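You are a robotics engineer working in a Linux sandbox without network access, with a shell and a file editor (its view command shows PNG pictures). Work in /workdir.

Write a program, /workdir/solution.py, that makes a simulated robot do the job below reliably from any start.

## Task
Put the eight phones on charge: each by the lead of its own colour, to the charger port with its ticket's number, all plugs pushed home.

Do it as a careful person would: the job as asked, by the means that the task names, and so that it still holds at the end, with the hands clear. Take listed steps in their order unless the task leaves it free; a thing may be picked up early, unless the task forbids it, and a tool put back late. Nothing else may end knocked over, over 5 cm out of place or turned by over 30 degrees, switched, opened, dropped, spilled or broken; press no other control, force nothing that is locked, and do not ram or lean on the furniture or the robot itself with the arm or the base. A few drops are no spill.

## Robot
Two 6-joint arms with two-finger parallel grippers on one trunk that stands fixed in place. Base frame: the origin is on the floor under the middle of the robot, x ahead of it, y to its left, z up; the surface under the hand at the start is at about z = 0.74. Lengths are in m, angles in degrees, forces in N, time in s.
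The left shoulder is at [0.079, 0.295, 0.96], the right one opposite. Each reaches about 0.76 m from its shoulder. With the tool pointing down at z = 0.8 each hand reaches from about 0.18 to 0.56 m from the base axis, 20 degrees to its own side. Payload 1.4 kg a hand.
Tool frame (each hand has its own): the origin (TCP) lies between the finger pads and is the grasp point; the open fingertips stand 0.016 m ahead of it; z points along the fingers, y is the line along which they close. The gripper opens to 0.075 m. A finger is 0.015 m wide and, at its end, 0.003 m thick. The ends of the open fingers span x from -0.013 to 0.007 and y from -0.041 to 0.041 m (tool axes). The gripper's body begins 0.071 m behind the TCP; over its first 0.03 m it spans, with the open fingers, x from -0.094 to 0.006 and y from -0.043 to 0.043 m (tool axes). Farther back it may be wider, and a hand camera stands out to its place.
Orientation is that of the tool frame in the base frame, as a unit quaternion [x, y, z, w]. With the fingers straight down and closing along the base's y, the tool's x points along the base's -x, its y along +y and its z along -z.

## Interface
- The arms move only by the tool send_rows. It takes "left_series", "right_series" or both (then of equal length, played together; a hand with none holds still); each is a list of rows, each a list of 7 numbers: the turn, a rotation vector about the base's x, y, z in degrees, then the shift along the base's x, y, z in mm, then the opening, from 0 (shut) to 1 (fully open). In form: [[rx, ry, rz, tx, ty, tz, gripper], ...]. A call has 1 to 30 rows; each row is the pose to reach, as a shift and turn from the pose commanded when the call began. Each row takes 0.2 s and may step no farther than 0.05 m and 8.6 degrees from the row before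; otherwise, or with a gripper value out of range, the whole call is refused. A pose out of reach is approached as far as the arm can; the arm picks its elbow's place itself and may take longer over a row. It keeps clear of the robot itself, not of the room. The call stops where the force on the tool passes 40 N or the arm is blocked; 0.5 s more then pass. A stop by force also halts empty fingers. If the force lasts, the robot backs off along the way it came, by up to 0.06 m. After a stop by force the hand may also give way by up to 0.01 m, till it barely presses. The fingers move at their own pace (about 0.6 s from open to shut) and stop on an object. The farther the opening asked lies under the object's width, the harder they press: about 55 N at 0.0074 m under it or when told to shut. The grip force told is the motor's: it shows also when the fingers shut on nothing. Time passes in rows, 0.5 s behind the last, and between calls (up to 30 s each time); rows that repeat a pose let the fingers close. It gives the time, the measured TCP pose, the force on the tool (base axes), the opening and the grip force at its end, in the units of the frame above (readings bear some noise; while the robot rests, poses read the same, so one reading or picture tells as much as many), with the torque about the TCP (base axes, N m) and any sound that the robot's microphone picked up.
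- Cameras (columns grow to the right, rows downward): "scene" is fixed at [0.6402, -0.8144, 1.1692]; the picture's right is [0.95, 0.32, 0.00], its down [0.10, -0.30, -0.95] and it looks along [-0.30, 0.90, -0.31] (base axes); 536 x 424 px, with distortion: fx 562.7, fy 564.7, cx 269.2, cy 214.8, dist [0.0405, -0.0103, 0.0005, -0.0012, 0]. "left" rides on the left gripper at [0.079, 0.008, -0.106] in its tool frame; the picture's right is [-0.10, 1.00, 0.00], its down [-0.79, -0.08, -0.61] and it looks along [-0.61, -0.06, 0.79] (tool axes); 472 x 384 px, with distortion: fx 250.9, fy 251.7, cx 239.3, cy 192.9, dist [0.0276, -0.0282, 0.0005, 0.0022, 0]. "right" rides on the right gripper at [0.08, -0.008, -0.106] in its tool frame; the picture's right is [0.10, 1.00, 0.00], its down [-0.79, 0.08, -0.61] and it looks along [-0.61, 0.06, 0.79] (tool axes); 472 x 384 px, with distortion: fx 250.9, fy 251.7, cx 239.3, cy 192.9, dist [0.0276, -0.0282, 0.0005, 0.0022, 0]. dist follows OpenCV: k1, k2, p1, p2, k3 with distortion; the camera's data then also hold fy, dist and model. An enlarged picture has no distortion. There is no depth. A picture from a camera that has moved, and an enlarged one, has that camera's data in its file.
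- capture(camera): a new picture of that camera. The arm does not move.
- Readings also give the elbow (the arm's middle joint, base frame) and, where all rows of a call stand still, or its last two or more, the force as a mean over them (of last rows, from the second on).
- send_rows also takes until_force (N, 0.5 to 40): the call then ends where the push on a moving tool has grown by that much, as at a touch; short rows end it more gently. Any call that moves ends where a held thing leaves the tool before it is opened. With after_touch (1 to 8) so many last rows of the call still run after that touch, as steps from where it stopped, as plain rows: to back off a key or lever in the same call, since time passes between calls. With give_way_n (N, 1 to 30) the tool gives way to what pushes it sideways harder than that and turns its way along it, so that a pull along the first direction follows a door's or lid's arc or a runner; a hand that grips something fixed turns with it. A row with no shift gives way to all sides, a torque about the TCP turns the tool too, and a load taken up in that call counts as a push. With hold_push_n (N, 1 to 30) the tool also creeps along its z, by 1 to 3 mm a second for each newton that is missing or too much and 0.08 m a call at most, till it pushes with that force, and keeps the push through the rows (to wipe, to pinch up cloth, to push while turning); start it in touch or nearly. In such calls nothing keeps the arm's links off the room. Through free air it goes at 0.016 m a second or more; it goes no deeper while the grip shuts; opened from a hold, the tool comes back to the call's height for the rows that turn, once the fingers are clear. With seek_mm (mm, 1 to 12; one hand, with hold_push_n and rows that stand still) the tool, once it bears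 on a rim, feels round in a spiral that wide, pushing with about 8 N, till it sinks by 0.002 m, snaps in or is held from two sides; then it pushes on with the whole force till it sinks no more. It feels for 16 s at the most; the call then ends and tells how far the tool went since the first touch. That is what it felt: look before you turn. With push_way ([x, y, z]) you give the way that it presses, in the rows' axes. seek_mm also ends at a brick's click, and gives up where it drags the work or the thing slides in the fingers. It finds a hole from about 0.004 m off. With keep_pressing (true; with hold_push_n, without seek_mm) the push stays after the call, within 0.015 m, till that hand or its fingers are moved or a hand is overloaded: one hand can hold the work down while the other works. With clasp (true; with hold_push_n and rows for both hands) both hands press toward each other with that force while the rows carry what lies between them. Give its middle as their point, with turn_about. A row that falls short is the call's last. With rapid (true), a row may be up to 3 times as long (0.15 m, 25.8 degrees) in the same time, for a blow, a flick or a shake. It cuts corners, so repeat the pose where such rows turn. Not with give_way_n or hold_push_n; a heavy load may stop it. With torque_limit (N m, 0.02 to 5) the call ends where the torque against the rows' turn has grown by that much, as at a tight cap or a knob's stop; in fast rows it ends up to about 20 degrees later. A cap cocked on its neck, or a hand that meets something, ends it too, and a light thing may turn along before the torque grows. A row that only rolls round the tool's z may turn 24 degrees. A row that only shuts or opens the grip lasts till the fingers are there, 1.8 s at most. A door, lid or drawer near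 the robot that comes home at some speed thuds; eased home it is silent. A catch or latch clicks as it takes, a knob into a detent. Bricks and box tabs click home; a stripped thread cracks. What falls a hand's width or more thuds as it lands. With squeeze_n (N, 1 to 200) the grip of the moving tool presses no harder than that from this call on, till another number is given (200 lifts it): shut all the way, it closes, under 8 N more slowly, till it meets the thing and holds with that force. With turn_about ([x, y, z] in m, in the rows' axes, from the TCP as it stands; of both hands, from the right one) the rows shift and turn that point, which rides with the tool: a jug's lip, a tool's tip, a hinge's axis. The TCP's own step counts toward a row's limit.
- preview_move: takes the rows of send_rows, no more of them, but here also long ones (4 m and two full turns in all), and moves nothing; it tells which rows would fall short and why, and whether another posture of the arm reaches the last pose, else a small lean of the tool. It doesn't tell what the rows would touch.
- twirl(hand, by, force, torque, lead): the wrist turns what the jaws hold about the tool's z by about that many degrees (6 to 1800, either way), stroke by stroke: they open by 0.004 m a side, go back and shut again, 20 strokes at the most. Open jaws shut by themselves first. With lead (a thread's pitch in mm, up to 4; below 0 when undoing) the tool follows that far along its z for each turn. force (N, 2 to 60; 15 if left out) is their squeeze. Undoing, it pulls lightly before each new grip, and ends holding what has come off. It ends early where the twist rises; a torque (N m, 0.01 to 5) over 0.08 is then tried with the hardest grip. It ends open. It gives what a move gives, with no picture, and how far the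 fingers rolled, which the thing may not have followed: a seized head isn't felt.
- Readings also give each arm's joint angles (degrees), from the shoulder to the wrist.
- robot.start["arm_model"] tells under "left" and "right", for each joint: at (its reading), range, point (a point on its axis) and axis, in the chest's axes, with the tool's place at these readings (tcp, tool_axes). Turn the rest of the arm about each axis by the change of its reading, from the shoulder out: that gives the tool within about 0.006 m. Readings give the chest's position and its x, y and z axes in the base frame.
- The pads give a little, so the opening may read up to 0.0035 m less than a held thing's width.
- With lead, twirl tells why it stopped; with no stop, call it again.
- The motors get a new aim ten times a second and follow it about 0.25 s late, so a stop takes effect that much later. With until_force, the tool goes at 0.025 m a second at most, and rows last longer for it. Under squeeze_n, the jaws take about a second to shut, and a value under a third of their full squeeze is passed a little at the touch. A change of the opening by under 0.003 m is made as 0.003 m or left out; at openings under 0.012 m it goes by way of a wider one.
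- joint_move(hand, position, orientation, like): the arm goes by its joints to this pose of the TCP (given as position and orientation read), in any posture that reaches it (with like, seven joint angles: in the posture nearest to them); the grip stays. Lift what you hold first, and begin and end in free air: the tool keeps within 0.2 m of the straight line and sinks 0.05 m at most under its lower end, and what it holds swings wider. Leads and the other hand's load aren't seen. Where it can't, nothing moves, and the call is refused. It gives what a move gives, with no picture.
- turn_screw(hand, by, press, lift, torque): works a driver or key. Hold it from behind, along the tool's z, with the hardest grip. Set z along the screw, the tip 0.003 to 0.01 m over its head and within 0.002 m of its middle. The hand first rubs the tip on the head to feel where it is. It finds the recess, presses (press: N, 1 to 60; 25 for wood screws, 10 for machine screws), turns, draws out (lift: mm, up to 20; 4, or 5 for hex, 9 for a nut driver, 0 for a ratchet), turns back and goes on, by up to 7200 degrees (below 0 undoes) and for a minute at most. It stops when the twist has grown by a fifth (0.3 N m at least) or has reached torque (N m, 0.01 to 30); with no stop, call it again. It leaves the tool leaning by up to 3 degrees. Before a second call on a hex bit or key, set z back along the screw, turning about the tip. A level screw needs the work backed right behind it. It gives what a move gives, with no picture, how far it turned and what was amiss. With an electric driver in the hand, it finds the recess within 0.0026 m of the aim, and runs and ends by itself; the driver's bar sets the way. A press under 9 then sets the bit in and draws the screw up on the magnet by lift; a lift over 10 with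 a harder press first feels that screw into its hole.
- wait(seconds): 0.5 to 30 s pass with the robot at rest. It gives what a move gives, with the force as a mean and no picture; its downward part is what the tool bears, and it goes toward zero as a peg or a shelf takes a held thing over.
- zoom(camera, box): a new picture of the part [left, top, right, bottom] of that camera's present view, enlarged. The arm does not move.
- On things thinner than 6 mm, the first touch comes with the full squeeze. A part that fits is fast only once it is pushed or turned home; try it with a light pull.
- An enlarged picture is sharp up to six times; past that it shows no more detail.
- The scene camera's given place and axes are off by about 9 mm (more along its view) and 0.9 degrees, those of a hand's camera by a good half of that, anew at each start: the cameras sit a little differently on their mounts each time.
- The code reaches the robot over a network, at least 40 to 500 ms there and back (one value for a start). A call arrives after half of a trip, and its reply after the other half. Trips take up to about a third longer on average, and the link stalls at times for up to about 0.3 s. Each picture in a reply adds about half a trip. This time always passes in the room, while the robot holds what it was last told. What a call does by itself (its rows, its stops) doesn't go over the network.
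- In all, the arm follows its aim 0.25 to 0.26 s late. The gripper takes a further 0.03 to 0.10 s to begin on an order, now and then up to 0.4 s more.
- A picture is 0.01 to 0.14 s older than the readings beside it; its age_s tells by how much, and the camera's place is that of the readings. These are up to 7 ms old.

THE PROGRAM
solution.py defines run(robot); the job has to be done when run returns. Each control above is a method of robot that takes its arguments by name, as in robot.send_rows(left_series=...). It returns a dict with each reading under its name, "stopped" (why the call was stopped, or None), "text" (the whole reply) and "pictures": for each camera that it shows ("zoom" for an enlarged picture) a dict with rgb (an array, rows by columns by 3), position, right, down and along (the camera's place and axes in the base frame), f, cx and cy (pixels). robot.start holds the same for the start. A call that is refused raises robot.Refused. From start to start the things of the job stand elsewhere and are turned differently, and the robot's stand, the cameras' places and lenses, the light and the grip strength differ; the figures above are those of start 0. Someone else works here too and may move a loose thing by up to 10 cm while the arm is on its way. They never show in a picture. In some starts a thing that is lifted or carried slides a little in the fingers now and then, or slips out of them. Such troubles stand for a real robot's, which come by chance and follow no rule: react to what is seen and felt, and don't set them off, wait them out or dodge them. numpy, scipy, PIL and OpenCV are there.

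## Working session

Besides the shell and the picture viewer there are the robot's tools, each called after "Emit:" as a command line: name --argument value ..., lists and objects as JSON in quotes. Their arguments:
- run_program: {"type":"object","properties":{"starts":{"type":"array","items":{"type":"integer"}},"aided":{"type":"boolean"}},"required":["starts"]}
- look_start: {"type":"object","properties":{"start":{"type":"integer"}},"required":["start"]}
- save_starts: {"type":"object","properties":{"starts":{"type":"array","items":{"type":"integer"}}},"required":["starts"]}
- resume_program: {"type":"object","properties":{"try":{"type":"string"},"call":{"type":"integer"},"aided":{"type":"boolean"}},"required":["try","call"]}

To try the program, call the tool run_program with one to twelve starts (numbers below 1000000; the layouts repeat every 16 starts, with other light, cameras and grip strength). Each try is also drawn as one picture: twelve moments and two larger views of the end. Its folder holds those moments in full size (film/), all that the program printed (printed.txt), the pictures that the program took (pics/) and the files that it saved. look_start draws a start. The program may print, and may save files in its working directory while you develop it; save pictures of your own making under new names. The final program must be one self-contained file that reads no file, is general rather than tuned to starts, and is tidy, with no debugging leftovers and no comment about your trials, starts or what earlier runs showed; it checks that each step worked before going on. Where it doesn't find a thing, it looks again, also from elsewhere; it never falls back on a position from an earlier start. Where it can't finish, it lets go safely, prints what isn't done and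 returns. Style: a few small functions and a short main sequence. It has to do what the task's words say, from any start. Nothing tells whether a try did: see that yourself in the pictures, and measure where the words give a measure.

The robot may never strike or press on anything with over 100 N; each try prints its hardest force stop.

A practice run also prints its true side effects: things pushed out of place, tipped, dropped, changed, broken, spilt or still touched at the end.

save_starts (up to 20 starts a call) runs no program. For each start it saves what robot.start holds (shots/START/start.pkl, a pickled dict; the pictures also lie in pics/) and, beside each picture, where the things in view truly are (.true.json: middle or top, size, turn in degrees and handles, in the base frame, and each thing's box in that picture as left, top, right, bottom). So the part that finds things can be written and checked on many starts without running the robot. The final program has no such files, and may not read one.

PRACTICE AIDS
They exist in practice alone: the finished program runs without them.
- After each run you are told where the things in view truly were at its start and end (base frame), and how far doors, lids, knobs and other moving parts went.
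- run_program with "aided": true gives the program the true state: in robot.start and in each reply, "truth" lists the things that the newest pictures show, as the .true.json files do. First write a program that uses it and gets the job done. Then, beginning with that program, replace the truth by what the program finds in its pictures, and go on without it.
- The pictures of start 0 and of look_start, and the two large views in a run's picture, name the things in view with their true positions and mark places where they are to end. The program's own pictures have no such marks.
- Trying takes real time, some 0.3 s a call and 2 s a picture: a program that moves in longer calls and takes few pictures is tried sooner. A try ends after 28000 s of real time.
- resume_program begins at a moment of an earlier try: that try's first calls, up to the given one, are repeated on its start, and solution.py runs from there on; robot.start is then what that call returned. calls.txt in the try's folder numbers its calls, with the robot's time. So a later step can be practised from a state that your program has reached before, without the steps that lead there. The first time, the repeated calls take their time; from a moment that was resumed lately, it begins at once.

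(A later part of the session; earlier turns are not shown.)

```bash
cd /workdir; cat src/b_plugs.py
```

```text
# ---------------------------------------------------------------- phones and colours

def chroma(rgb):
    """Hue and saturation as a point in a plane, with greys at the origin."""
    red, green, blue = np.moveaxis(rgb / (rgb.max(-1, keepdims=True) + 0.03), -1, 0)
    return np.stack([red - (green + blue) / 2, 0.866 * (green - blue)], -1)


def label_white(view):
    patches = [view.flatten(grid(label, Y * 0.001, X * 0.001, 11, 9)).reshape(-1, 3)
               for label in MARKS["label"] if view.holds(view.project(label), 15)]
    return np.median([np.percentile(patch, 80, axis=0) for patch in patches], axis=0)


def digit_shape(view, centre, half_width, half_length):
    """The big dark figure on a white card that lies flat, scaled to a common height."""
    step = 0.00025
    card = view.flatten(grid(centre, Y * step, X * step, int(half_width / step), int(half_length / step))).mean(2)
    ink = 1 - np.clip(card / np.percentile(card, 80), 0, 1)
    _, parts, stats, _ = cv2.connectedComponentsWithStats((ink > 0.4).astype(np.uint8))
    if len(stats) < 2:
        return np.zeros(28 * 36)
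    left, top, width, height, _ = stats[1 + stats[1:, cv2.CC_STAT_AREA].argmax()]
    spots = grid([left + (width - 1) / 2, top + (height - 1) / 2], X[:2] * height / 32, Y[:2] * height / 32, 14, 17)
    shape = cv2.GaussianBlur(view.sample(spots, ink), (0, 0), 1.2).ravel()
    return (shape - shape.mean()) / np.linalg.norm(shape - shape.mean())


def phone_colour(view, slot):
    return np.median(view.flatten(grid(TICKETS[slot] - X * 0.031, Y * 0.001, X * 0.001, 20, 3)), axis=(0, 1))


def read_rack(arms):
    """For each phone, its colour and the slot of the port whose number is on its ticket."""
    for height in (0.14, 0.12, 0.16):
        colours, tickets, labels = [], [], []
        for slot in range(8):
            arm = arms[slot // 4]
            if slot % 2 == 0:
                take_turn(arm, arms)
                arm.move(hand_pose([-0.03, ROW[slot] - 0.055, height], 30 * DEG))
                arm.white = label_white(arm.look())
            view = arm.zoom((MARKS["label"][slot] * 2 + TICKETS[slot]) / 3, 2.8)
            colours.append(phone_colour(view, slot) / arm.white)
            tickets.append(digit_shape(view, TICKETS[slot], 0.016, 0.02))
            labels.append(digit_shape(view, MARKS["label"][slot], 0.0115, 0.0112))
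        alike = np.array(tickets) @ np.array(labels).T
        ports = linear_sum_assignment(-alike)[1]
        if alike[range(8), ports].min() > 0.75:
            return np.array(colours), ports
    raise Trouble("the tickets couldn't be read")


def colour_masks(view, white, colours):
    """For each lead, how much each pixel looks like it. The last of the colours is the mat's."""
    rgb = cv2.GaussianBlur(view.rgb, (0, 0), 0.6) / np.float32(white)
    tint = chroma(rgb)
    apart = np.array([np.hypot(tint[..., 0] - a, tint[..., 1] - b) for a, b in np.float32(chroma(colours))])
    masks = [np.clip(0.5 + (np.delete(apart, lead, 0).min(0) - apart[lead]) / 0.08, 0, 1) for lead in range(8)]
    # The white lead is told from grey things by its brightness against the mat.
    pale = np.linalg.norm(chroma(colours), axis=1).argmin()
    mat = rgb[..., 1][apart[-1] < 0.04]
    bright = rgb.min(-1) / (np.median(mat) if len(mat) > 0.1 * apart[0].size else np.percentile(rgb, 97) / 2)
    masks[pale] = np.clip(masks[pale] + np.clip(bright - 1.3, 0, 1) * 3 * (apart[pale] < 0.16), 0, 1)
    masks[pale] *= np.clip((bright - 0.75) / 0.35, 0, 1)
    return np.float32(masks)


# ---------------------------------------------------------------- plugs

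class Shape:
    """A kind of plug. Its frame: the middle of the body's front, x along the tongue, z up."""

    def __init__(self, length, width, height, tongue):
        self.length, self.width, self.height, self.tongue = length, width, height, tongue
        angles = np.array([0, 45, 90, 90, 135, 180, 180, 225, 270, 270, 315, 360]) * DEG
        corners = np.repeat([[1, 1], [-1, 1], [-1, -1], [1, -1]], 3, axis=0) * (np.array([width, height]) / 2 - 0.0014)
        ring = np.c_[np.cos(angles), np.sin(angles)]
        self.body = np.vstack([np.c_[np.full(12, x), corners + ring * radius]
                               for x, radius in ((0, 0.0014), (0.001 - length, 0.0014), (-length, 0.0005))])
        self.boot = np.vstack([np.c_[np.full(12, -length - x), ring * radius] for x, radius in ((0, 0.0035), (0.008, 0.0023), (0.012, 0.0018))])

    def lying(self, x, y, yaw, on_edge=False):
        return pose(Z * yaw, [x, y, (self.width if on_edge else self.height) / 2]) @ pose(X * on_edge * np.pi / 2)


ALL_ROUND = np.arange(0, 360, 10) * DEG
WIDE, SLIM = Shape(0.026, 0.017, 0.0095, 0.009), Shape(0.026, 0.013, 0.0085, 0.006)


def paint(size, *point_sets):
    """The pixels that some convex outlines cover."""
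    canvas = np.zeros(size, np.uint8)
    for points in point_sets:
        cv2.fillConvexPoly(canvas, cv2.convexHull(np.round(points * 16).astype(np.int32)), 1, shift=4)
    return canvas


def match_plug(view, mask, shape, centre, reach, yaws, on_edge=False):
    """The lying pose near a place that best covers the mask, and how well it does."""
    step, half, eye = 0.001, 32, view.place[:3, 3]
    centre = np.r_[centre[:2], 0.0045]
    spots = grid(centre, X * step, Y * step, half + int(reach / step), half + int(reach / step))
    flat = view.flatten(spots, mask) * (spots[..., 0] < 0.012)
    best = (-1, None)
    for yaw in yaws:
        place = shape.lying(*centre[:2], yaw, on_edge) @ pose(shift=X * shape.length / 2)
        rays = [carry(place, part) - eye for part in (shape.body, shape.boot)]
        body, boot = [(eye + ray * (centre[2] - eye[2]) / ray[:, 2:] - centre)[:, :2] / step + half for ray in rays]
        inside = paint((2 * half + 1,) * 2, body, boot)
        around = cv2.dilate(paint(inside.shape, body), disc(9)) & ~inside
        scores = cv2.matchTemplate(flat, np.float32((inside - 1.0 * around) / inside.sum()), cv2.TM_CCORR)
        i, j = np.unravel_index(scores.argmax(), scores.shape)
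        if scores[i, j] - 0.05 * on_edge > best[0]:
            best = scores[i, j] - 0.05 * on_edge, shifted(place, spots[i + half, j + half] - centre)
    return best


def outline_points(view, shape, place):
    """Points round the body's outline, in the plug's frame, and the outward direction at each."""
    pixels = view.project(carry(place, shape.body))
    hull = cv2.convexHull(pixels.astype(np.float32), returnPoints=False).ravel()
    boot = cv2.convexHull(view.project(carry(place, shape.boot)).astype(np.float32))
    size, points, normals = view.pixel_size(place[:3, 3]), [], []
    for first, second in zip(hull, np.roll(hull, -1)):
        along = pixels[second] - pixels[first]
        normal = np.array([along[1], -along[0]]) / max(np.linalg.norm(along), 1e-6)
        count = int(np.linalg.norm(along) * size / 0.0006 + 0.5)
        for part in (np.arange(count) + 0.5) / max(count, 1):
            if cv2.pointPolygonTest(boot, tuple(pixels[first] + part * along), True) * size < -0.001:
                points.append(shape.body[first] * (1 - part) + shape.body[second] * part)
                normals.append(normal * np.sign(normal @ (pixels[first] - pixels.mean(0))))
    return np.array(points), np.array(normals)


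def between_fingers(view, shape, place, tool, points):
    """Which points of a held plug the fingers don't hide."""
    eye = carry(inverse(place), view.place[:3, 3])
    depth = carry(inverse(tool) @ place, np.vstack([eye, points]))[:, 0] - TIP[0]
    passing = eye[1] + (points[:, 1] - eye[1]) * depth[0] / (depth[0] - depth[1:])
    return (depth[1:] > 0.001) | (np.abs(passing) < shape.width / 2 - 0.0008)


def edges_near(view, mask, pixels, normals, reach):
    """Where the mask, or else any even patch, ends near each pixel, and whether it clearly does."""
    steps = np.arange(-2 * reach - 6, 2 * reach + 7) / 2
    places = pixels[:, None] + steps[:, None] * normals[:, None]
    kernel = np.array([[1, 2, 2, 2, 2, 2, 0, -2, -2, -2, -2, -2, -1]], np.float32) / 11
    contrast = np.abs(cv2.filter2D(np.log(view.sample(places) + 15), -1, kernel)).max(2)
    drops = 0.6 * cv2.filter2D(view.sample(places, mask), -1, kernel) + 0.5 * np.tanh(contrast / 0.4)
    best = 6 + (drops - 0.2 * np.abs(steps) / reach)[:, 6:-6].argmax(1)
    rows = np.arange(len(pixels))
    fine = np.clip(peak_offset(*(drops[rows, best + k] for k in (-1, 0, 1))), -1, 1)
    return pixels + (steps[best] + fine / 2)[:, None] * normals, (drops[rows, best] > 0.25) & view.holds(pixels, 3)


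def undimmed(view, mask, body):
    """Dark fingers mirror a plug's colour, so pixels much dimmer than its body count less."""
    value = cv2.GaussianBlur(view.rgb.max(2), (0, 0), 0.6)
    inside = paint(mask.shape, view.project(body)) * mask > 0.8
    return mask * np.clip(value / np.percentile(value[inside], 30) / 0.6, 0, 1) ** 2 if inside.any() else mask


def fit_plug(sights, shape, expected, doubt, tool=None):
    """The pose at which a plug's outline lies on its masks in some views, and the share of it that does.

    The doubt tells how far it may be turned and shifted from the expected pose, about its middle.
    The state's last number is how much wider than the plug its outline looks."""
    middle = pose(shift=-X * shape.length / 2)

    def placed(state):
        return expected @ middle @ pose(state[:3], state[3:6]) @ inverse(middle)

    def misfit(state):
        place = placed(state)
        return np.concatenate([(((view.project(carry(place, points)) - edges) * normals).sum(1) * size + state[6]) * clear / 0.0004
                               for view, size, points, normals, edges, clear in outlines])
    state = np.zeros(7)
    sights = [(view, undimmed(view, mask, carry(expected, shape.body))) for view, mask in sights]
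    for reach in (0.004, 0.003, 0.0015, 0.001):
        place, outlines = placed(state), []
        for view, mask in sights:
            size, (points, normals) = view.pixel_size(place[:3, 3]), outline_points(view, shape, place)
            if tool is not None:
                seen = between_fingers(view, shape, place, tool, points)
                points, normals = points[seen], normals[seen]
            edges = edges_near(view, mask, view.project(carry(place, points)), normals, int(reach / size) + 2)
            outlines.append((view, size, points, normals, *edges))
        state = refine(np.zeros(7), np.diag(np.r_[doubt, 0.00015] ** 2), misfit, state, (reach / 0.0016,) * 2)[0]
    allowed = np.concatenate([clear * (0.75 + size / 0.0008) for _, size, *_, clear in outlines])
    return placed(state), np.mean(np.abs(misfit(state)) < allowed)


def best_fit(sights, shape, starts, doubt, tool=None):
    return max((fit_plug(sights, shape, start, doubt, tool) for start in starts), key=lambda fit: fit[1])


def best_match(view, mask, shape, centre, yaws):
    return max((match_plug(view, mask, shape, centre, 0.014, yaws, on_edge) for on_edge in (False, True)),
               key=lambda match: match[0])


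def plug_spots(view, mask):
    """The few places on the table where the mask is thick and stands alone."""
    spots = grid(np.array([-0.16, view.place[1, 3], 0.0045]), X * 0.001, Y * 0.001, 160, 240)
    flat = view.flatten(spots, mask)
    flat -= cv2.dilate(cv2.erode(flat, disc(29)), disc(45)).clip(0, flat)
    thick = cv2.GaussianBlur(cv2.blur(flat, (13, 13)) - cv2.blur(flat, (61, 61)), (0, 0), 1.5)
    peaks = np.argwhere((thick > 0.25) & (thick == cv2.dilate(thick, disc(31))))
    return [spots[i, j] for i, j in sorted(peaks, key=lambda peak: -thick[tuple(peak)])[:4]]


def likely_plugs(view, mask, shapes):
    """Scores, kinds and poses of what may be lying plugs of some kinds, the best first."""
    found = []
    for spot in plug_spots(view, mask):
        score, place, shape = max(((*best_match(view, mask, shape, spot, ALL_ROUND), shape) for shape in shapes),
                                  key=lambda match: match[0])
        if score > 0.38 and view.holds(view.project(carry(place, shape.body)), 15).all():
            found.append((score, shape, place))
    return sorted(found, key=lambda match: -match[0])


def raised_poses(sights, shape, near):
    """Poses for a plug that may be propped up or hang in the air, from its masks in several pictures."""
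    step, steps = 0.0015, np.arange(-30, 31)
    centre = np.r_[near[:2], 0.03]
    cube = centre + np.stack(np.meshgrid(steps, steps, steps, indexing="ij"), -1) * step
    filled = np.mean([view.flatten(cube.reshape(61, -1, 3), mask) for view, mask in sights], 0).reshape(cube.shape[:3])
    filled *= (cube[..., 2] > -0.002) & (cube[..., 0] < 0.002)
    middles = np.array(np.unravel_index(uniform_filter(filled, 7).argsort(None)[-400:], filled.shape)).T
    points = np.vstack([shape.body * [0.96, 0.85, 0.85], np.outer(np.arange(2, 20, 2) * 0.001 + shape.length, -X)])
    found = []
    for angles in product(range(0, 360, 15), range(-15, 61, 15), range(-60, 91, 30)):
        place = pose(Rotation.from_euler("ZYX", angles, degrees=True).as_rotvec()) @ pose(shift=X * shape.length / 2)
        cells = np.clip(middles[:, None] + np.round(carry(place, points) / step).astype(int), 0, 60)
        scores = filled[cells[..., 0], cells[..., 1], cells[..., 2]].mean(1)
        found.append((scores.max(), shifted(place, cube[tuple(middles[scores.argmax()])])))
    return [place for _, place in sorted(found, key=lambda match: -match[0])[:8]]


def bridged(cord):
    """Where a cord passes, seen or hidden: it runs on in a line to both sides. Pixels are millimetres."""
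    passing = np.zeros_like(cord)
    for angle in ALL_ROUND[:18]:
        for half_gap in (4, 7, 11, 15):
            steps = np.outer([-1, 1], half_gap + np.array([0, 3, 6])).ravel()
            kernel = np.zeros((45, 45), np.uint8)
            kernel[tuple(22 + np.int32(np.round(np.outer([np.sin(angle), np.cos(angle)], steps))))] = 1
            passing |= cv2.erode(cord, kernel, borderValue=0)
    return passing


def heading(place):
    return np.arctan2(place[1, 0], place[0, 0])


def wrapped(angle):
    return (angle + np.pi) % (2 * np.pi) - np.pi
```

```bash
cd /workdir; sed -n 1,420p src/c_work.py
```

```text
# ---------------------------------------------------------------- getting ready

class Plug:
    """One end of a lead, and the mouth that it belongs in. Its lane is the line of the lead's port."""

    AIMS = np.array([[0, 0, 0], [0, 0, 0], [0, 0, -1], [0, 0, 0], [0, 0, 1], [0, 1, 0], [0, 0, 0], [0, -1, 0], [0, 0, -1]])

    def __init__(self, lead, shape, mouth, lane):
        self.lead, self.shape, self.mouth, self.lane, self.twin = lead, shape, mouth, lane, None
        self.place, self.home, self.in_mouth = shape.lying(-0.1, lane, 0), False, False
        self.sight, self.clutter, self.under = None, None, set()
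        self.tries, self.moves, self.presses, self.bend, self.aims = 0, 0, 0, 0.0, cycle(self.AIMS * 0.0012)

    def __str__(self):
        return f"the {'charger' if self.shape is WIDE else 'phone'} end of the lead for phone {self.lead + 1} from the left"

    @property
    def loose(self):
        return not (self.home or self.in_mouth)

    def lined_up(self, depth, up=0.0):
        """Its pose in line with its mouth, with the body's front at a depth."""
        return pose(shift=self.mouth + X * depth + Z * up)

    def middle(self, place=None):
        return carry(self.place if place is None else place, -X * self.shape.length / 2)


def take_turn(arm, arms):
    """Let go of what is held, and send the other arm out of the way."""
    for other in arms:
        other.let_go()
        if other is not arm and not other.parked:
            other.move(other.base() @ hand_pose([0.27, other.sign * 0.5, 0.97], 20 * DEG))
        other.parked = other is not arm


def look_from(arms, tip, pitch):
    """Take a picture with shut fingers at a place, by the arm on that side."""
    arm = arms[0] if carry(inverse(arms[0].base()), tip)[1] > 0 else arms[1]
    take_turn(arm, arms)
    arm.opening = 0
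    while arm.solve(hand_pose(tip, pitch)) is None and pitch < 40 * DEG:
        pitch += 5 * DEG
    arm.move(hand_pose(tip, pitch))
    return arm, arm.look()


def get_ready(arms):
    """Find the rack with both arms, read it, and list the plugs by their ports from the left."""
    mats = []
    for arm in arms:
        take_turn(arm, arms)
        view = arm.find_rack()
        mat = view.flatten(grid(np.array([-0.07, view.place[1, 3], 0]), X * 0.002, Y * 0.002, 25, 60))
        mats.append(np.median(mat, axis=(0, 1)) / label_white(view))
        for y in (0.12, 0.16, 0.08, 0.2):
            arm.move(hand_pose([-0.17, arm.sign * y, 0.07], 10 * DEG))
            if arm.find_fingers():
                break
        else:
            raise Trouble("the fingers weren't seen")
        arm.look()
    colours, ports = read_rack(arms)
    for arm in arms:
        arm.colours = np.vstack([colours, np.mean(mats, axis=0)])
    plugs = []
    for lead in ports.argsort():
        port = MARKS["port"][ports[lead]]
        wide, slim = Plug(lead, WIDE, port, port[1]), Plug(lead, SLIM, MARKS["socket"][lead], port[1])
        wide.twin, slim.twin = slim, wide
        plugs += [wide, slim]
    for y in (-0.2, 0, 0.2):
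        arms[0].robot.tag = 'over'  #D
        survey(*look_from(arms, [-0.168, y, 0.16], 15 * DEG), plugs)
    return plugs


# ---------------------------------------------------------------- finding plugs

# Where the fingertips are held to look over the table: x, the way aside from the plug, and their lean.
OUTLOOKS = [(-0.168, 0, 15), (-0.21, 0, 0), (-0.168, 0.1, 15), (-0.168, -0.1, 15), (-0.08, 0, 10),
            (-0.2, 0.22, 5), (-0.2, -0.22, 5)]
TABLE_SPOTS = grid(np.array([-0.11, 0, 0.002]), X * 0.001, Y * 0.001, 100, 400)


def plug_mask(view, masks, plug, near):
    """Where a plug's colour shows: filled in under crossing cords, and without its seated twin."""
    mask, size = masks[plug.lead], view.pixel_size(near)
    others = cv2.dilate(masks.sum(0) - mask, disc(5)).clip(0, 1)
    mask = np.maximum(mask, others * cv2.morphologyEx(mask, cv2.MORPH_CLOSE, disc(min(int(0.011 / size), 70) | 1)))
    if not plug.twin.loose:
        parts = [view.project(carry(plug.twin.place, part)) for part in (plug.twin.shape.body, plug.twin.shape.boot)]
        mask = mask * (1 - cv2.dilate(paint(mask.shape, *parts), disc(min(int(0.002 / size), 20) + 3 | 1)))
    return mask


def note_layers(view, masks, plugs):
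    """Note for some plugs which other leads lie across theirs, away from the ports."""
    cords, passing = {}, {}
    for plug in {plug.lead: plug for plug in plugs}.values():
        cord = np.uint8(view.flatten(TABLE_SPOTS, masks[plug.lead]) > 0.5)
        cord = cv2.morphologyEx(cord, cv2.MORPH_OPEN, np.ones((2, 2)))
        by_port = (TABLE_SPOTS[..., 0] > -0.09) & (np.abs(TABLE_SPOTS[..., 1] - plug.lane) < 0.015)
        cords[plug.lead], passing[plug.lead] = cord * ~(by_port & plug.twin.home), bridged(cord)
    for plug in plugs:
        plug.under = {lead for lead in cords
                      if np.sum(cords[lead] * passing[plug.lead]) > np.sum(cords[plug.lead] * passing[lead]) + 8}


def survey(arm, view, plugs):
    """Note where the loose plugs in a picture of the table lie. Gives its colour masks."""
    masks = colour_masks(view, arm.white, arm.colours)
    near = [plug for plug in plugs if plug.loose and abs(plug.middle()[1] - view.place[1, 3]) < 0.22]
    for plug in {plug.lead: plug for plug in near}.values():
        ends = {end.shape: end for end in (plug, plug.twin) if end.loose}
        for score, shape, place in likely_plugs(view, plug_mask(view, masks, plug, plug.middle()), ends)[::-1]:
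            if score > 0.62:
                ends[shape].place = place
    note_layers(view, masks, near)
    return masks


def note_clutter(view, masks, plug):
    """Note how full the table is, leaving out what would move with a plug."""
    layers = np.array([view.flatten(TABLE_SPOTS, mask) for mask in masks])
    layers[plug.lead] *= np.linalg.norm(TABLE_SPOTS - carry(plug.place, -X * 0.04), axis=2) > 0.06
    if plug.twin.loose:
        layers[plug.lead] += np.linalg.norm(TABLE_SPOTS - plug.twin.middle(), axis=2) < 0.011
    plug.clutter = cv2.blur(np.maximum(layers.max(0), 0.1 * ~view.holds(view.project(TABLE_SPOTS))), (45, 33))


def see_closely(arm, plug, near, yaws, earlier=()):
    """From an enlarged picture: a loose plug's pose, the share of its outline seen, the sight, and whether
    it is crowded. If it doesn't lie flat, an earlier sight from elsewhere tells how it stands."""
    shape, middle = plug.shape, plug.middle(near)
    view = arm.zoom(middle, min(np.linalg.norm(arm.camera()[:3, 3] - middle) / 0.046, 5))
    masks, eye = colour_masks(view, arm.white, arm.colours), view.place[:3, 3]
    sight = view, plug_mask(view, masks, plug, middle)
    _, start = best_match(*sight, shape, eye + (middle - eye) * (eye[2] - 0.0045) / (eye[2] - middle[2]), yaws)
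    upright = np.abs(start[2, :3])
    place, share = fit_plug([sight], shape, start, np.r_[DEG + upright * 10 * DEG, 0.0043 - upright * 0.004])
    if share < (0.85 if np.linalg.norm(plug.middle(place) - middle) < 0.006 else 0.95):
        sights = [*earlier, sight]
        starts = [place, near] + (raised_poses(sights, shape, middle) if earlier else [])
        raised, fuller = best_fit(sights, shape, starts, np.r_[[12 * DEG] * 3, 0.006, 0.005, 0.005])
        flat = fit_plug(sights, shape, place, np.r_[[DEG] * 3, [0.0005] * 3])[1]
        if fuller > max(flat + 0.08, 0.6) and plug.middle(raised)[2] > 0.003:
            place, share = raised, fuller
    beside = [carry(place, grid(np.array([-0.017, side * (shape.width / 2 + 0.006), -0.002]), X * 0.0005, Y * 0.0005, 16, 8))
              for side in (-1, 1)]
    note_plug(plug, place); say('  see', arm.robot.tag, round(share, 2), sixv(gap(np.eye(4), place)), 'moved', mm(plug.middle(place) - middle))  #D
    return place, share, sight, max(view.flatten(spots, masks.sum(0)).mean() for spots in beside) > 0.1


def search(arms, plug, plugs):
    """Look over the table for a plug, first where it is thought to lie. Doubtful finds are enlarged."""
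    guess, best = plug.middle(), 0.0
    for x, aside, pitch in OUTLOOKS:
        arms[0].robot.tag = 'table'  #D
        arm, view = look_from(arms, [x, np.clip(guess[1] + aside, -0.33, 0.33), 0.16], pitch * DEG)
        masks = survey(arm, view, plugs)
        mask = plug_mask(view, masks, plug, guess)
        found = likely_plugs(view, mask, [end.shape for end in (plug, plug.twin) if end.loose])
        for score, _, place in [find for find in found if find[1] is plug.shape][:3]:
            note_plug(plug, place); say(' search', round(float(score), 2), sixv(gap(np.eye(4), place))); arm.robot.tag = 'check'  #D
            sight = view, mask
            if score < 0.8 or plug.tries:
                place, score, sight, _ = see_closely(arm, plug, place, ALL_ROUND)
            if score > best:
                best, chosen, plug.place, plug.sight = score, place, place, sight
                note_clutter(view, masks, plug)
            if best > 0.6:
                return
    if best < 0.4:
        plug.place = plug.shape.lying(-0.1, plug.lane, 0)
        raise Trouble("it wasn't found")
    plug.place = chosen


def see_held(arm, plug, held):
    """Find how a plug sits in the hand, and check that it still sits well."""
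    tool = arm.true_pose()
    view = arm.zoom(carry(tool @ held, -X * 0.008), 5)
    sights = [(view, plug_mask(view, colour_masks(view, arm.white, arm.colours), plug, tool[:3, 3]))]
    doubt = np.r_[DEG, 5 * DEG, 0.7 * DEG, 0.003, 0.0005, 0.0015]
    place, share = fit_plug(sights, plug.shape, tool @ held, doubt, tool)
    if share < 0.7:
        starts = [tool @ held @ pose(shift=X * slide) for slide in (-0.006, 0.006)] + [place]
        place, share = best_fit(sights, plug.shape, starts, doubt, tool)
    note_plug(plug, place); say('  held', round(share, 2), sixv(gap(tool @ held, place)), 'tip', mm(carry(inverse(place) @ tool, TIP)))  #D
    if share < 0.45 or arm.reading("width") < 0.008 or not -0.028 < carry(inverse(place) @ tool, TIP)[0] < -0.0125:
        raise Trouble("it sits badly in the fingers")
    return inverse(tool) @ place


def see_seated(view, masks, plug):
    """Note whether a plug is home, or sits badly in its mouth, or isn't there."""
    mask = plug_mask(view, masks, plug, plug.mouth)
    starts = [plug.lined_up(-0.001), plug.lined_up(-0.005)] + [plug.lined_up(-0.002) @ pose(Z * yaw * DEG) for yaw in (-12, 12)]
    fits = [fit_plug([(view, mask)], plug.shape, start, np.r_[DEG, DEG, 4 * DEG, 0.003, 0.001, 0.0002]) for start in starts]
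    place, share = max(fits, key=lambda fit: fit[1] + 0.1 * (fit is fits[0]))
    body = paint(mask.shape, view.project(carry(place, plug.shape.body))) > 0
    there = mask[body].mean() > 0.35 and np.maximum(mask, masks.sum(0))[body].mean() > 0.7
    # A taut cord may draw a latched plug a little aside, so one that was pressed again gets more slack.
    straight = place[0, 3] - plug.mouth[0] > -0.0016 - 0.0007 * plug.presses and abs(heading(place)) < (7 + 8 * plug.presses) * DEG
    plug.home = there and (straight if share > 0.6 else plug.home)
    plug.in_mouth = there and not plug.home
    note_plug(plug, place); say(' inspect', NAMES[plug.lead], 'W' if plug.shape is WIDE else 's', round(share, 2), 'home' if plug.home else 'LOOSE' if there else 'MISSING', sixv(gap(plug.lined_up(0), place)))  #D
    if there:
        plug.place = place


def inspect(arms, plugs):
    """Look at the mouths of some plugs from above."""
    for slot in range(0, 8, 2):
        near = [plug for plug in plugs if abs(plug.mouth[1] - ROW[slot] + 0.055) < SPACING]
        if near:
            arms[0].robot.tag = 'inspect'  #D
            arm, _ = look_from(arms, [-0.035, ROW[slot] - 0.055, 0.13], 15 * DEG)
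        for plug in near:
            view = arm.zoom(plug.middle(plug.lined_up(0)), 4.5)
            see_seated(view, colour_masks(view, arm.white, arm.colours), plug)


# ---------------------------------------------------------------- the order of work

def shuts_in(plug, other, y, margin=0.0):
    """Whether a plug's cord, once it is home, would fence in another plug that lies at y near the rack.

    From a port the cord runs straight out; to a phone it hangs in a loop that swings past the socket."""
    if plug.shape is SLIM:
        along = (y - plug.lane) * np.sign(plug.mouth[1] - plug.lane)
        return (other is not plug.twin) & (along > -0.015 - margin) & (along < abs(plug.mouth[1] - plug.lane) + 0.035 + margin)
    if other is plug.twin:
        return np.abs(y - plug.lane) < 0.028 + margin
    return (y - plug.lane) * np.sign(other.lane - plug.lane) < 0.022 + margin


def fenced_in(plug, plugs):
    return [other for other in plugs if other is not plug and other.loose and shuts_in(plug, other, other.middle()[1])]


def to_clear(plug, plugs):
    """The plugs to draw back from the rack before this one goes home."""
    return [other for other in fenced_in(plug, plugs) if plug.loose and other.middle()[0] > -0.095 and other.moves < 4]


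def burden(plug, plugs):
    """How much speaks against putting a plug home now."""
    others = [other for other in plugs if other.lead != plug.lead and not other.home]
    covered = any(other.lead in plug.under for other in others)
    if plug.shape is WIDE:
        hindrance = 0.1 + 0.5 * len(fenced_in(plug, others)) + 0.5 * len(to_clear(plug, others))
    else:
        ports = [other for other in others if other.shape is WIDE and shuts_in(plug, other, other.lane, 0.025)]
        hindrance = 3 * len(ports) + len(to_clear(plug, others))
    return plug.loose * (hindrance + 1.5 * covered) + 0.3 * plug.tries


def next_step(plugs):
    """The plug to take next, and whether it is only to be moved out of the way."""
    due = [plug for plug in plugs if not plug.home and plug.tries < 16 and (plug.shape is WIDE or plug.twin.home)]
    if not due:
        return None, False
    plug = min(due, key=lambda plug: burden(plug, plugs))
    in_way = to_clear(plug, plugs)
    PLAN[:] = [name(plug), round(float(burden(plug, plugs)), 1)]  #D
    return (in_way[0], True) if in_way else (plug, False)


# ---------------------------------------------------------------- taking and laying a plug

# A grip: how far the fingers lean forward, whether the hand is turned about, and how far behind the
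# front of the plug's body they take it. For plugging in they have to lean about as in the direct one,
# against the plug; the other grips serve to lay it where it can be taken so.
Grip = namedtuple("Grip", "pitch turn behind")
DIRECT = Grip(30 * DEG, 0.0, 0.019)
FORWARD = [DIRECT] + [Grip(pitch * DEG, 0.0, 0.018) for pitch in (20, 10, 0)]
BY_CORD = [Grip(30 * DEG, 0.0, 0.042), Grip(30 * DEG, 0.0, 0.055)]
BACKWARD = [Grip(pitch * DEG, np.pi, 0.008) for pitch in (0, 15, 30)]


def grip_pose(place, grip, height):
    """The hand over a plug, with its fingertips at a height."""
    return hand_pose(np.r_[carry(place, -X * grip.behind)[:2], height], grip.pitch, heading(place) + grip.turn)


def underside(plug, grip):
    """How high a plug's underside is where a grip takes it."""
    half = np.abs(plug.place[2, 1:3]) @ [plug.shape.width, plug.shape.height] / 2
    return max(carry(plug.place, -X * grip.behind)[2] - half, 0.0)


def reaches(arm, place, grip):
    """Whether an arm can take or lay a plug there, with its camera off the rack and off the robot."""
    if grip.pitch > 19 * DEG and abs(wrapped(heading(place) + grip.turn)) > 105 * DEG:
        return False
    joints = arm.solve(grip_pose(place, grip, 0))
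    return (joints is not None and (arm.chain(joints)[0] @ arm.mount)[0, 3] > 0.2
            and arm.solve(grip_pose(place, grip, 0.1)) is not None)


def opening_for(plug, grip, crowded):
    return 0.014 if grip in BY_CORD else plug.shape.width + (0.007 if crowded else 0.012)


def in_the_way(tool, opening, plugs):
    """How many points of the rack and of seated plugs lie where the open fingers would be."""
    edges = [np.array([x, 0, z]) + np.outer(np.arange(-66, 67), Y * 0.005) for x, z in ((0, 0.038), (0.044, 0.064))]
    seated = [carry(plug.place, np.vstack([plug.shape.body, plug.shape.boot])) for plug in plugs if plug.home]
    ahead, aside, up = (TIP - carry(inverse(tool), np.vstack(edges + seated))).T
    front = np.interp(up, [0, 0.043, 0.065], [0.01, 0.043, 0.09])
    return np.sum((up > -0.002) & (ahead > -0.002) & (ahead < front) & (np.abs(aside) < opening / 2 + 0.005 + 0.12 * up))


def choose_grip(arms, plug, plugs):
    """The best arm and grip to take a plug as it lies. One that stands on its nose needs steeper fingers."""
    side = carry(inverse(arms[0].base()), (plug.place[:3, 3] + plug.mouth) / 2)[1]
    arms = sorted(arms, key=lambda arm: (not reaches(arm, plug.lined_up(0.005), DIRECT), -arm.sign * side))
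    forward = sorted(FORWARD, key=lambda grip: abs(grip.pitch + np.arcsin(-plug.place[2, 0]) - 33 * DEG))
    grips = [DIRECT] if plug.in_mouth else forward[:1] + BY_CORD * (plug.tries % 4 < 3) + forward[1:] + BACKWARD
    fallback = None
    for grip, arm in product(grips, arms):
        if reaches(arm, plug.place, grip):
            count = in_the_way(grip_pose(plug.place, grip, underside(plug, grip)), opening_for(plug, grip, True), plugs)
            if not count:
                return arm, grip
            if fallback is None or count < fallback[0]:
                fallback = count, arm, grip
    if fallback is None:
        raise Trouble("it lies out of reach")
    return fallback[1:]


def refresh(arm, plug):
    """See from close by how a loose plug lies now. Gives its pose, the share seen and whether it is crowded."""
    arm.look()
    if plug.in_mouth:
        return plug.place, 1.0, True
    yaws = heading(plug.place) + np.arange(-20, 21, 5) * DEG
    place, share, _, crowded = see_closely(arm, plug, plug.place, yaws, [plug.sight])
    return place, share, crowded


def approach(arms, plug, plugs):
    """Hover over a plug with shut fingers, and once more if it turns out to need another grip."""
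    arm, grip = choose_grip(arms, plug, plugs)
    for again in (True, False):
        say(' grip', arm.side, round(grip.pitch / DEG), round(grip.turn / DEG), grip.behind)  #D
        take_turn(arm, arms)
        arm.opening = 0
        hover = plug.middle()[2] + 0.016 + max(grip.behind, DIRECT.behind) / 2
        arm.move(grip_pose(plug.place, grip, 0.1), grip_pose(plug.place, grip, hover))
        arm.robot.tag = 'hover'  #D
        place, share, crowded = refresh(arm, plug)
        if share < 0.38:
            raise Trouble("it has moved")
        plug.place = place
        if not again or (arm, grip) == choose_grip(arms, plug, plugs):
            return arm, grip, crowded
        arm, grip = choose_grip(arms, plug, plugs)


def grasp(arm, plug, grip, crowded, plugs):
    """Shut the fingers on a plug, and give its pose in the hand.

    They come down shut and open just over it, so that cords in the air are kept out from between them."""
    def over():
        return grip_pose(plug.place, grip, carry(plug.place, plug.shape.body)[:, 2].max() + 0.004)

    def down(clearance):
        return grip_pose(plug.place, grip, underside(plug, grip) + clearance)
    crowded = crowded != (plug.tries % 3 == 2) or in_the_way(down(0), opening_for(plug, grip, False), plugs) > 0
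    arm.move(over(), speed=0.012)
    arm.set_opening(opening_for(plug, grip, crowded))
    arm.robot.tag = 'low'  #D
    place, share, _ = refresh(arm, plug)
    if share > 0.6 and np.linalg.norm(gap(plug.place, place)[3:]) > 0.002:
        plug.place = place
        arm.move(over(), speed=0.008)
    low = down(0.0035 if crowded and grip not in BY_CORD and plug.loose else 0.0008)
    arm.move(low, speed=0.008, rest=2)
    say('  down', sixv(gap(low, arm.true_pose())), crowded)  #D
    arm.set_opening(0)
    say('  width', arm.reading("width"), arm.reading("grip_force"))  #D
    held = inverse(arm.true_pose()) @ plug.place
    return pose(Y * np.arctan2(-held[2, 0], held[0, 0]), held[:3, 3] * [1, 0, 1])


def holds(arm, width):
    return abs(arm.reading("width") + 0.0013 - width) < 0.0014


def resting_places(arm, plug, grip, sooner):
    """Poses to lay a plug down in, and the turn to each. Those come first that are empty, near,
    easy on its cord, and not fenced in by the plugs that may go home sooner."""
    window = np.s_[70:731:10, 50:151:10]
    spots, start = TABLE_SPOTS[window].reshape(-1, 3), plug.middle()
    paths = start[:2] + (spots[:, None, :2] - start[:2]) * np.array([[0.35], [0.7], [1], [1]]) - TABLE_SPOTS[0, 0, :2]
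    clutter = cv2.remap(plug.clutter, np.float32(paths * 1000), None, cv2.INTER_LINEAR).mean(1)
    unfit = 1.0 * plug.twin.home * (np.linalg.norm(spots - plug.twin.mouth, axis=1) > 0.23)
    for other in sooner:
        fenced = shuts_in(other, plug, spots[:, 1], 0.012)
        unfit = np.maximum(unfit, fenced * (0.25 * (spots[:, 0] > -0.105) + 0.05 * (other.shape is WIDE)))
    ahead, opened = carry(inverse(arm.base()), spots)[:, 0], 20 * DEG * np.sign(start[1] - plug.twin.middle()[1])
    options = []
    for yaw in [wrapped(heading(plug.place))] + list(np.arange(-90, 91, 15) * DEG) * (grip not in BY_CORD):
        bend = wrapped(yaw + grip.turn) - wrapped(heading(plug.place) + grip.turn)
        arc = 0.1 * np.array([np.sinc(bend / np.pi) - 1, np.sin(bend / 2) * np.sinc(bend / np.pi / 2), 0])
        easy = carry(pose(Z * heading(plug.place), plug.place[:3, 3]), arc - X * 0.038) + carry(pose(Z * yaw), X * 0.025)
        cost = (clutter + np.linalg.norm((spots - easy)[:, :2], axis=1) + 0.03 * abs(yaw - opened) + 0.02 * abs(bend)
                + 0.1 * (bend * plug.bend > 1) + unfit + (ahead - 0.13 * np.cos(yaw) < 0.212))
        options += [(cost[n], plug.shape.lying(*spots[n, :2], yaw) @ pose(shift=X * plug.shape.length / 2), bend)
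                    for n in cost.argsort()[:8]]
    return [option[1:] for option in sorted(options, key=lambda option: option[0])]
```

```bash
cd /workdir; sed -n 421,900p src/c_work.py; cat src/x6.py; cat src/dbg.py
```

```text
def tipped_over(arm, plug, place, grip):
    """The hand rolled so far that a plug held on its edge falls flat, with the wrist clear of the rack."""
    for roll in 43 * DEG * (-1) ** (plug.tries + plug.moves) * np.array([1, -1]):
        tool = shifted(place @ pose(X * roll) @ inverse(place) @ grip_pose(place, grip, 0.002), Z * 0.006)
        if carry(tool, -Z * 0.25)[0] < -0.08 and arm.solve(tool) is not None:
            return [tool]
    return []


def put_down(arm, arms, plug, grip, plugs, sooner):
    """Slide a held plug to a free spot from which it can be taken and plugged in. It is kept low,
    so that its cord can't wind round another."""
    fit = [other for other in arms if reaches(other, plug.lined_up(0.005), DIRECT)]
    for place, bend in resting_places(arm, plug, grip, sooner):
        if (not in_the_way(grip_pose(place, grip, 0), 0.03, plugs) and reaches(arm, place, grip)
                and any(reaches(other, place, DIRECT) for other in fit)):
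            break
    else:
        place, bend = plug.place, 0.0
    tool = arm.true_pose()
    tip = carry(tool, TIP)
    over = grip_pose(place, grip, tip[2] + 0.002)
    halfway = hand_pose((tip + carry(over, TIP)) / 2, grip.pitch, (hand_yaw(tool) + hand_yaw(over)) / 2)
    last = tipped_over(arm, plug, place, grip) if grip not in BY_CORD and holds(arm, plug.shape.height) else []
    say(' putdown', sixv(gap(np.eye(4), place)), len(last))  #D
    arm.move(halfway, over, *(last or [grip_pose(place, grip, 0.002)]), speed=0.012, rest=2)
    plug.place, plug.bend = place, bend


# ---------------------------------------------------------------- plugging in

STIFFNESS = np.array([250, 370, 350, 17, 13, 10])  # Of the joints, in N m per radian.


def bring(arm, plug, held):
    """Carry a held plug over the other leads to the front of its mouth. The ports lie too low to pass
    over loops, so the way to them leads along their lanes."""
    start, far = arm.true_pose() @ held, -plug.shape.tongue - 0.035
    clear = shifted(start, start[:3, 0] * -0.012 + Z * 0.008)
    lane = plug.lined_up(np.clip(clear[0, 3], -0.1, far) if plug.shape is WIDE else far, 0.03)
    way = [clear, shifted(clear, Z * (lane[2, 3] - clear[2, 3])), lane, plug.lined_up(far, 0.02), plug.lined_up(far)]
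    arm.move(*[place @ inverse(held) for place in way], speed=0.018)


def line_up(arm, plug, held, aside):
    """Bring the tongue right in front of its mouth, looking on the way."""
    arm.robot.tag = 'near'  #D
    for depth in (-0.012, -0.003):
        arm.move(shifted(plug.lined_up(depth - plug.shape.tongue), aside) @ inverse(held), speed=0.01)
        arm.look()
        say('  near', sixv(gap(plug.lined_up(0), arm.true_pose() @ held)))  #D


def lean(arm, aim, place, held, force):
    """Hold a plug at a place and push it along with a force, by bending the soft joints that much.

    Gives the pose now commanded, which the next call takes as its aim."""
    joints = arm.reach(place @ inverse(held))
    tool, axes, points = arm.chain(joints)
    front = tool @ held
    goal = arm.chain(joints + (np.cross(front[:3, 3] - points, front[:3, 0] * force) * axes).sum(1) / STIFFNESS)[0]
    arm.play([aim] + line(aim, goal, 0.008, 2 * DEG) + [goal] * 2)
    return goal


def push(arm, plug, held, aside):
    """Push ever harder till the plug snaps home, and ease off again. Gives whether it is home.

    One that was seen all but home was latched already, so no snap is to be heard from it."""
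    aim, seen_at = arm.chain(arm.joints)[0], plug.place[0, 3] - plug.mouth[0] if plug.in_mouth else -1.0
    arm.heard.discard("snap")
    try:
        for force in (0, 2, 5, 9, 13, 17, 20, 22, 24, 26):
            depth = max(np.interp(force, [0, 6, 20], [-plug.shape.tongue - 0.001, -0.0065, -0.003]), seen_at)
            aim = lean(arm, aim, shifted(plug.lined_up(depth), aside), held, force)
            miss, felt = (arm.true_pose() @ held)[:3, 3] - plug.mouth, arm.base()[:3, :3] @ arm.reading("mean force")
            say('  push', force, mm(miss), felt.round(1).tolist(), "snap" in arm.heard)  #D
            if "snap" in arm.heard or (np.abs(miss) > [0.02, 0.006, 0.009]).any():
                break
            aside = aside + felt * [0, 0.0005, 0.0002] * (force > 2)
    except Trouble:
        aim = arm.chain(arm.joints)[0]
    plug.presses = (plug.presses + 1) * ("snap" not in arm.heard and seen_at > -0.003)
    plug.home = "snap" in arm.heard or plug.presses > 0
    plug.in_mouth, plug.place = not plug.home, plug.lined_up(0 if plug.home else -0.005)
    lean(arm, aim, plug.place, held, 0)
    return plug.home


def insert(arm, plug, held):
    """Put a held plug home. If it misses, draw back and try again, with the aim varied a little."""
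    for _ in range(3):
        aside = next(plug.aims) * plug.loose
        if plug.loose:
            arm.robot.tag = 'far'  #D
            arm.look()
            held = see_held(arm, plug, held)
            line_up(arm, plug, held, aside)
        if push(arm, plug, held, aside):
            return
        arm.move(plug.lined_up(-plug.shape.tongue - 0.03) @ inverse(held), speed=0.008, rest=3)
        say('  pulled', mm((arm.true_pose() @ held)[:3, 3] - plug.mouth), arm.reading('force'))  #D
        plug.in_mouth = False


def fit_to_insert(arm, plug, grip, held):
    lean_in_hand = np.arcsin(held[2, 0]) - DIRECT.pitch
    return (grip in FORWARD and -6 * DEG < lean_in_hand < 13 * DEG and holds(arm, plug.shape.width)
            and reaches(arm, plug.lined_up(0.005), DIRECT))


def handle(arms, plug, only_move, plugs):
    """Take a plug and put it home. If it isn't to go in, or won't as it is held, lay it down anew."""
    arm, grip, crowded = approach(arms, plug, plugs)
    held = grasp(arm, plug, grip, crowded, plugs)
    try:
        if not only_move and fit_to_insert(arm, plug, grip, held):
            if plug.loose:
                arm.robot.tag = 'shut'  #D
                held = see_held(arm, plug, held)
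                bring(arm, plug, held)
            insert(arm, plug, held)
    finally:
        if plug.loose and (grip in BY_CORD or arm.reading("width") > 0.005):
            put_down(arm, arms, plug, grip, plugs, [other for other in plugs if only_move and other.loose and other is not plug])


def work_through(arms, plugs):
    """Put plugs home till all are, or till one is heard to pop out. Each step is planned anew
    after a look at the plug that it would take."""
    looked_at = []
    while not any("pop" in arm.heard for arm in arms):
        plug, only_move = next_step(plugs)
        if plug is None:
            return
        try:
            if plug not in looked_at:
                looked_at.append(plug)
                if len(looked_at) == 1: checkpoint(arms[0].robot, 'next', plugs=plugs)  #D
                say('PLUG', NAMES[plug.lead], 'wide' if plug.shape is WIDE else 'slim', plug.tries, 't', arms[0].robot.t, only_move, *PLAN)  #D
                if plug.in_mouth:
                    inspect(arms, [plug])
                if plug.loose:
                    search(arms, plug, plugs)
                continue
            if plug is not looked_at[-1]: say('BACK', name(plug), only_move)  #D
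            handle(arms, plug, only_move, plugs)
        except Trouble:
            say(' TROUBLE', sys.exc_info()[1])  #D
            pass
        looked_at = []
        plug.moves += only_move
        plug.tries += not (only_move or plug.home)


def charge_all(arms, plugs):
    """Put all plugs home, look them over, and redo any that aren't."""
    for _ in range(12):
        work_through(arms, plugs)
        for arm in arms:
            arm.heard.clear()
        inspect(arms, [plug for plug in plugs if not plug.loose])
        if next_step(plugs)[0] is None:
            return
def main(robot):
    if RESUME:
        S=restore(robot); arms,plugs=S['arms'],S['plugs']
    else:
        arms=[Arm(robot,s) for s in('left','right')]; robot.arms=arms
        plugs=get_ready(arms)
    LOG.append(dict(tag='colours',n=-1,colours=arms[0].colours,white={a.side:a.white for a in arms},side=None,rgb=cv2.imencode('.png',np.zeros((2,2,3),np.uint8))[1]))
    charge_all(arms,plugs)
    robot.tag='end'
    for y in (0.15,-0.15): look_from(arms,[-0.14,y,0.17],20*DEG)
    take_turn(None,arms)
    print('not done:',[NAMES[p.lead]+('W' if p.shape is WIDE else 's') for p in plugs if not p.home],'tries',sum(p.tries for p in plugs))
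run=guarded(main)


# ---- development only
import pickle, sys, time
LOG = []
class Spy:
    def __init__(s, robot):
        s.r = robot; s.start = robot.start; s.Refused = robot.Refused; s.n = 0; s.arms = []; s.truth = None; s.tag = ''; s.t = 0
    def __getattr__(s, name):
        def call(**kw):
            o = getattr(s.r, name)(**kw); s.n += 1
            if o.get('truth'): s.truth = o['truth']
            s.t = o.get('time_s', s.t)
            if name in ('capture', 'zoom'):
                a = [a for a in s.arms if a.side == kw['camera']]
                p = dict(list(o['pictures'].values())[0], n=s.n, tag=s.tag, side=kw['camera'], box=kw.get('box'), truth=o.get('truth'))
                if a: p.update(place=a[0].camera(), tool=a[0].true_pose(), state=a[0].state.copy(), cov=a[0].cov.astype(np.float32), joints=a[0].joints, base=a[0].base(), width=a[0].opening)
                p['rgb'] = cv2.imencode('.png', p['rgb'])[1]
                p.pop('cov', None); p.pop('truth', None); LOG.append(p)
                if 'heard' in o['text']: say('   [%d] pic' % s.n, [l for l in o['text'].split('\n') if 'heard' in l])
            else:
                extra = [l for l in o['text'].split('\n') if not l.startswith(('left_', 'right_', 'chest', 'time_s', 'left joints', 'right joints', 'stops so far'))]
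                if extra and extra != ['heard: snap']: say('   [%d]' % s.n, extra)
            return o
        return call
def mm(v): return np.round(np.array(v) * 1000, 1).tolist()
def dg(v): return np.round(np.array(v) / DEG, 1).tolist()
def sixv(v): return f'{dg(v[:3])} {mm(v[3:])}'
NOTES = []
def say(*a): NOTES.append(' '.join(str(x) for x in a))
def dump():
    pickle.dump(LOG, open('log.pkl', 'wb')); open('notes.txt', 'w').write('\n'.join(NOTES) + '\n')
def guarded(main):
    def run(robot):
        import traceback
        try: main(Spy(robot))
        except Exception as e: say(traceback.format_exc()); print('EXC', repr(e)[:200])
        dump()
    return run
def checkpoint(robot, name, **things):
    keep = [(a.robot, a.lens, a.reply) for a in robot.arms]
    for a in robot.arms:
        a.robot = None; a.lens = dict(a.lens, rgb=np.zeros(a.lens['rgb'].shape[:2] + (0,), np.uint8)); a.reply = {k: v for k, v in a.reply.items() if k not in ('pictures', 'truth', 'arm_model')}
    SAVED[robot.n] = (name, pack(dict(things, arms=robot.arms)))
    for a, k in zip(robot.arms, keep): a.robot, a.lens, a.reply = k
    open('notes.txt', 'w').write('\n'.join(NOTES) + '\n')
    pickle.dump(SAVED, open('saved.pkl', 'wb')); say('== checkpoint', robot.n, name)
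SAVED = {}
def pack(x, seen=None):
    seen = set() if seen is None else seen
    if isinstance(x, cycle): return '@cycle'
    if isinstance(x, Shape): return ('@shape', x is WIDE)
    if isinstance(x, (list, tuple)): return type(x)(pack(v, seen) for v in x)
    if isinstance(x, dict): return {k: None if k in ('sight', 'clutter') else pack(v, seen) for k, v in x.items()}
    if isinstance(x, np.ndarray) and x.size > 5000: return x.astype(np.float16)
    if isinstance(x, View): return None
    if type(x).__name__ in globals() and hasattr(x, '__dict__'):
        if id(x) in seen: return ('@obj', type(x).__name__, id(x), None)
        seen.add(id(x)); return ('@obj', type(x).__name__, id(x), pack(x.__dict__, seen))
    return x
def unpack(x, seen):
    if isinstance(x, str) and x == '@cycle': return cycle(Plug.AIMS * 0.0012)
    if isinstance(x, tuple) and x and isinstance(x[0], str) and x[0] == '@shape': return WIDE if x[1] else SLIM
    if isinstance(x, tuple) and x and isinstance(x[0], str) and x[0] == '@obj':
        if x[2] not in seen:
            o = seen[x[2]] = object.__new__(globals()[x[1]]); o.__dict__.update(unpack(x[3], seen))
        return seen[x[2]]
    if isinstance(x, (list, tuple)): return type(x)(unpack(v, seen) for v in x)
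    if isinstance(x, dict): return {unpack(k, seen): unpack(v, seen) for k, v in x.items()}
    if isinstance(x, np.ndarray) and x.dtype == np.float16: return x.astype(float)
    if isinstance(x, set): return {unpack(v, seen) for v in x}
    return x
RESUME = None
def restore(robot):
    import base64, zlib
    n, things = pickle.loads(zlib.decompress(base64.b64decode(RESUME))); things = unpack(things, {})
    robot.n = n; robot.arms = things['arms']
    for a in robot.arms: a.robot = robot
    return things
NAMES = 'red yellow blue white green pink orange purple'.split()
PLAN = []
def name(p): return NAMES[p.lead][:3] + ('W' if p.shape is WIDE else 'S')
def note_plug(plug, place):
    if place is not None: LOG[-1].update(lead=plug.lead, plug=place, wide=plug.shape is WIDE)
def overview(arms):
    arms[0].robot.tag = 'over'
    for y in (0.17, -0.17): look_from(arms, [-0.168, y, 0.18], 15 * DEG)
```

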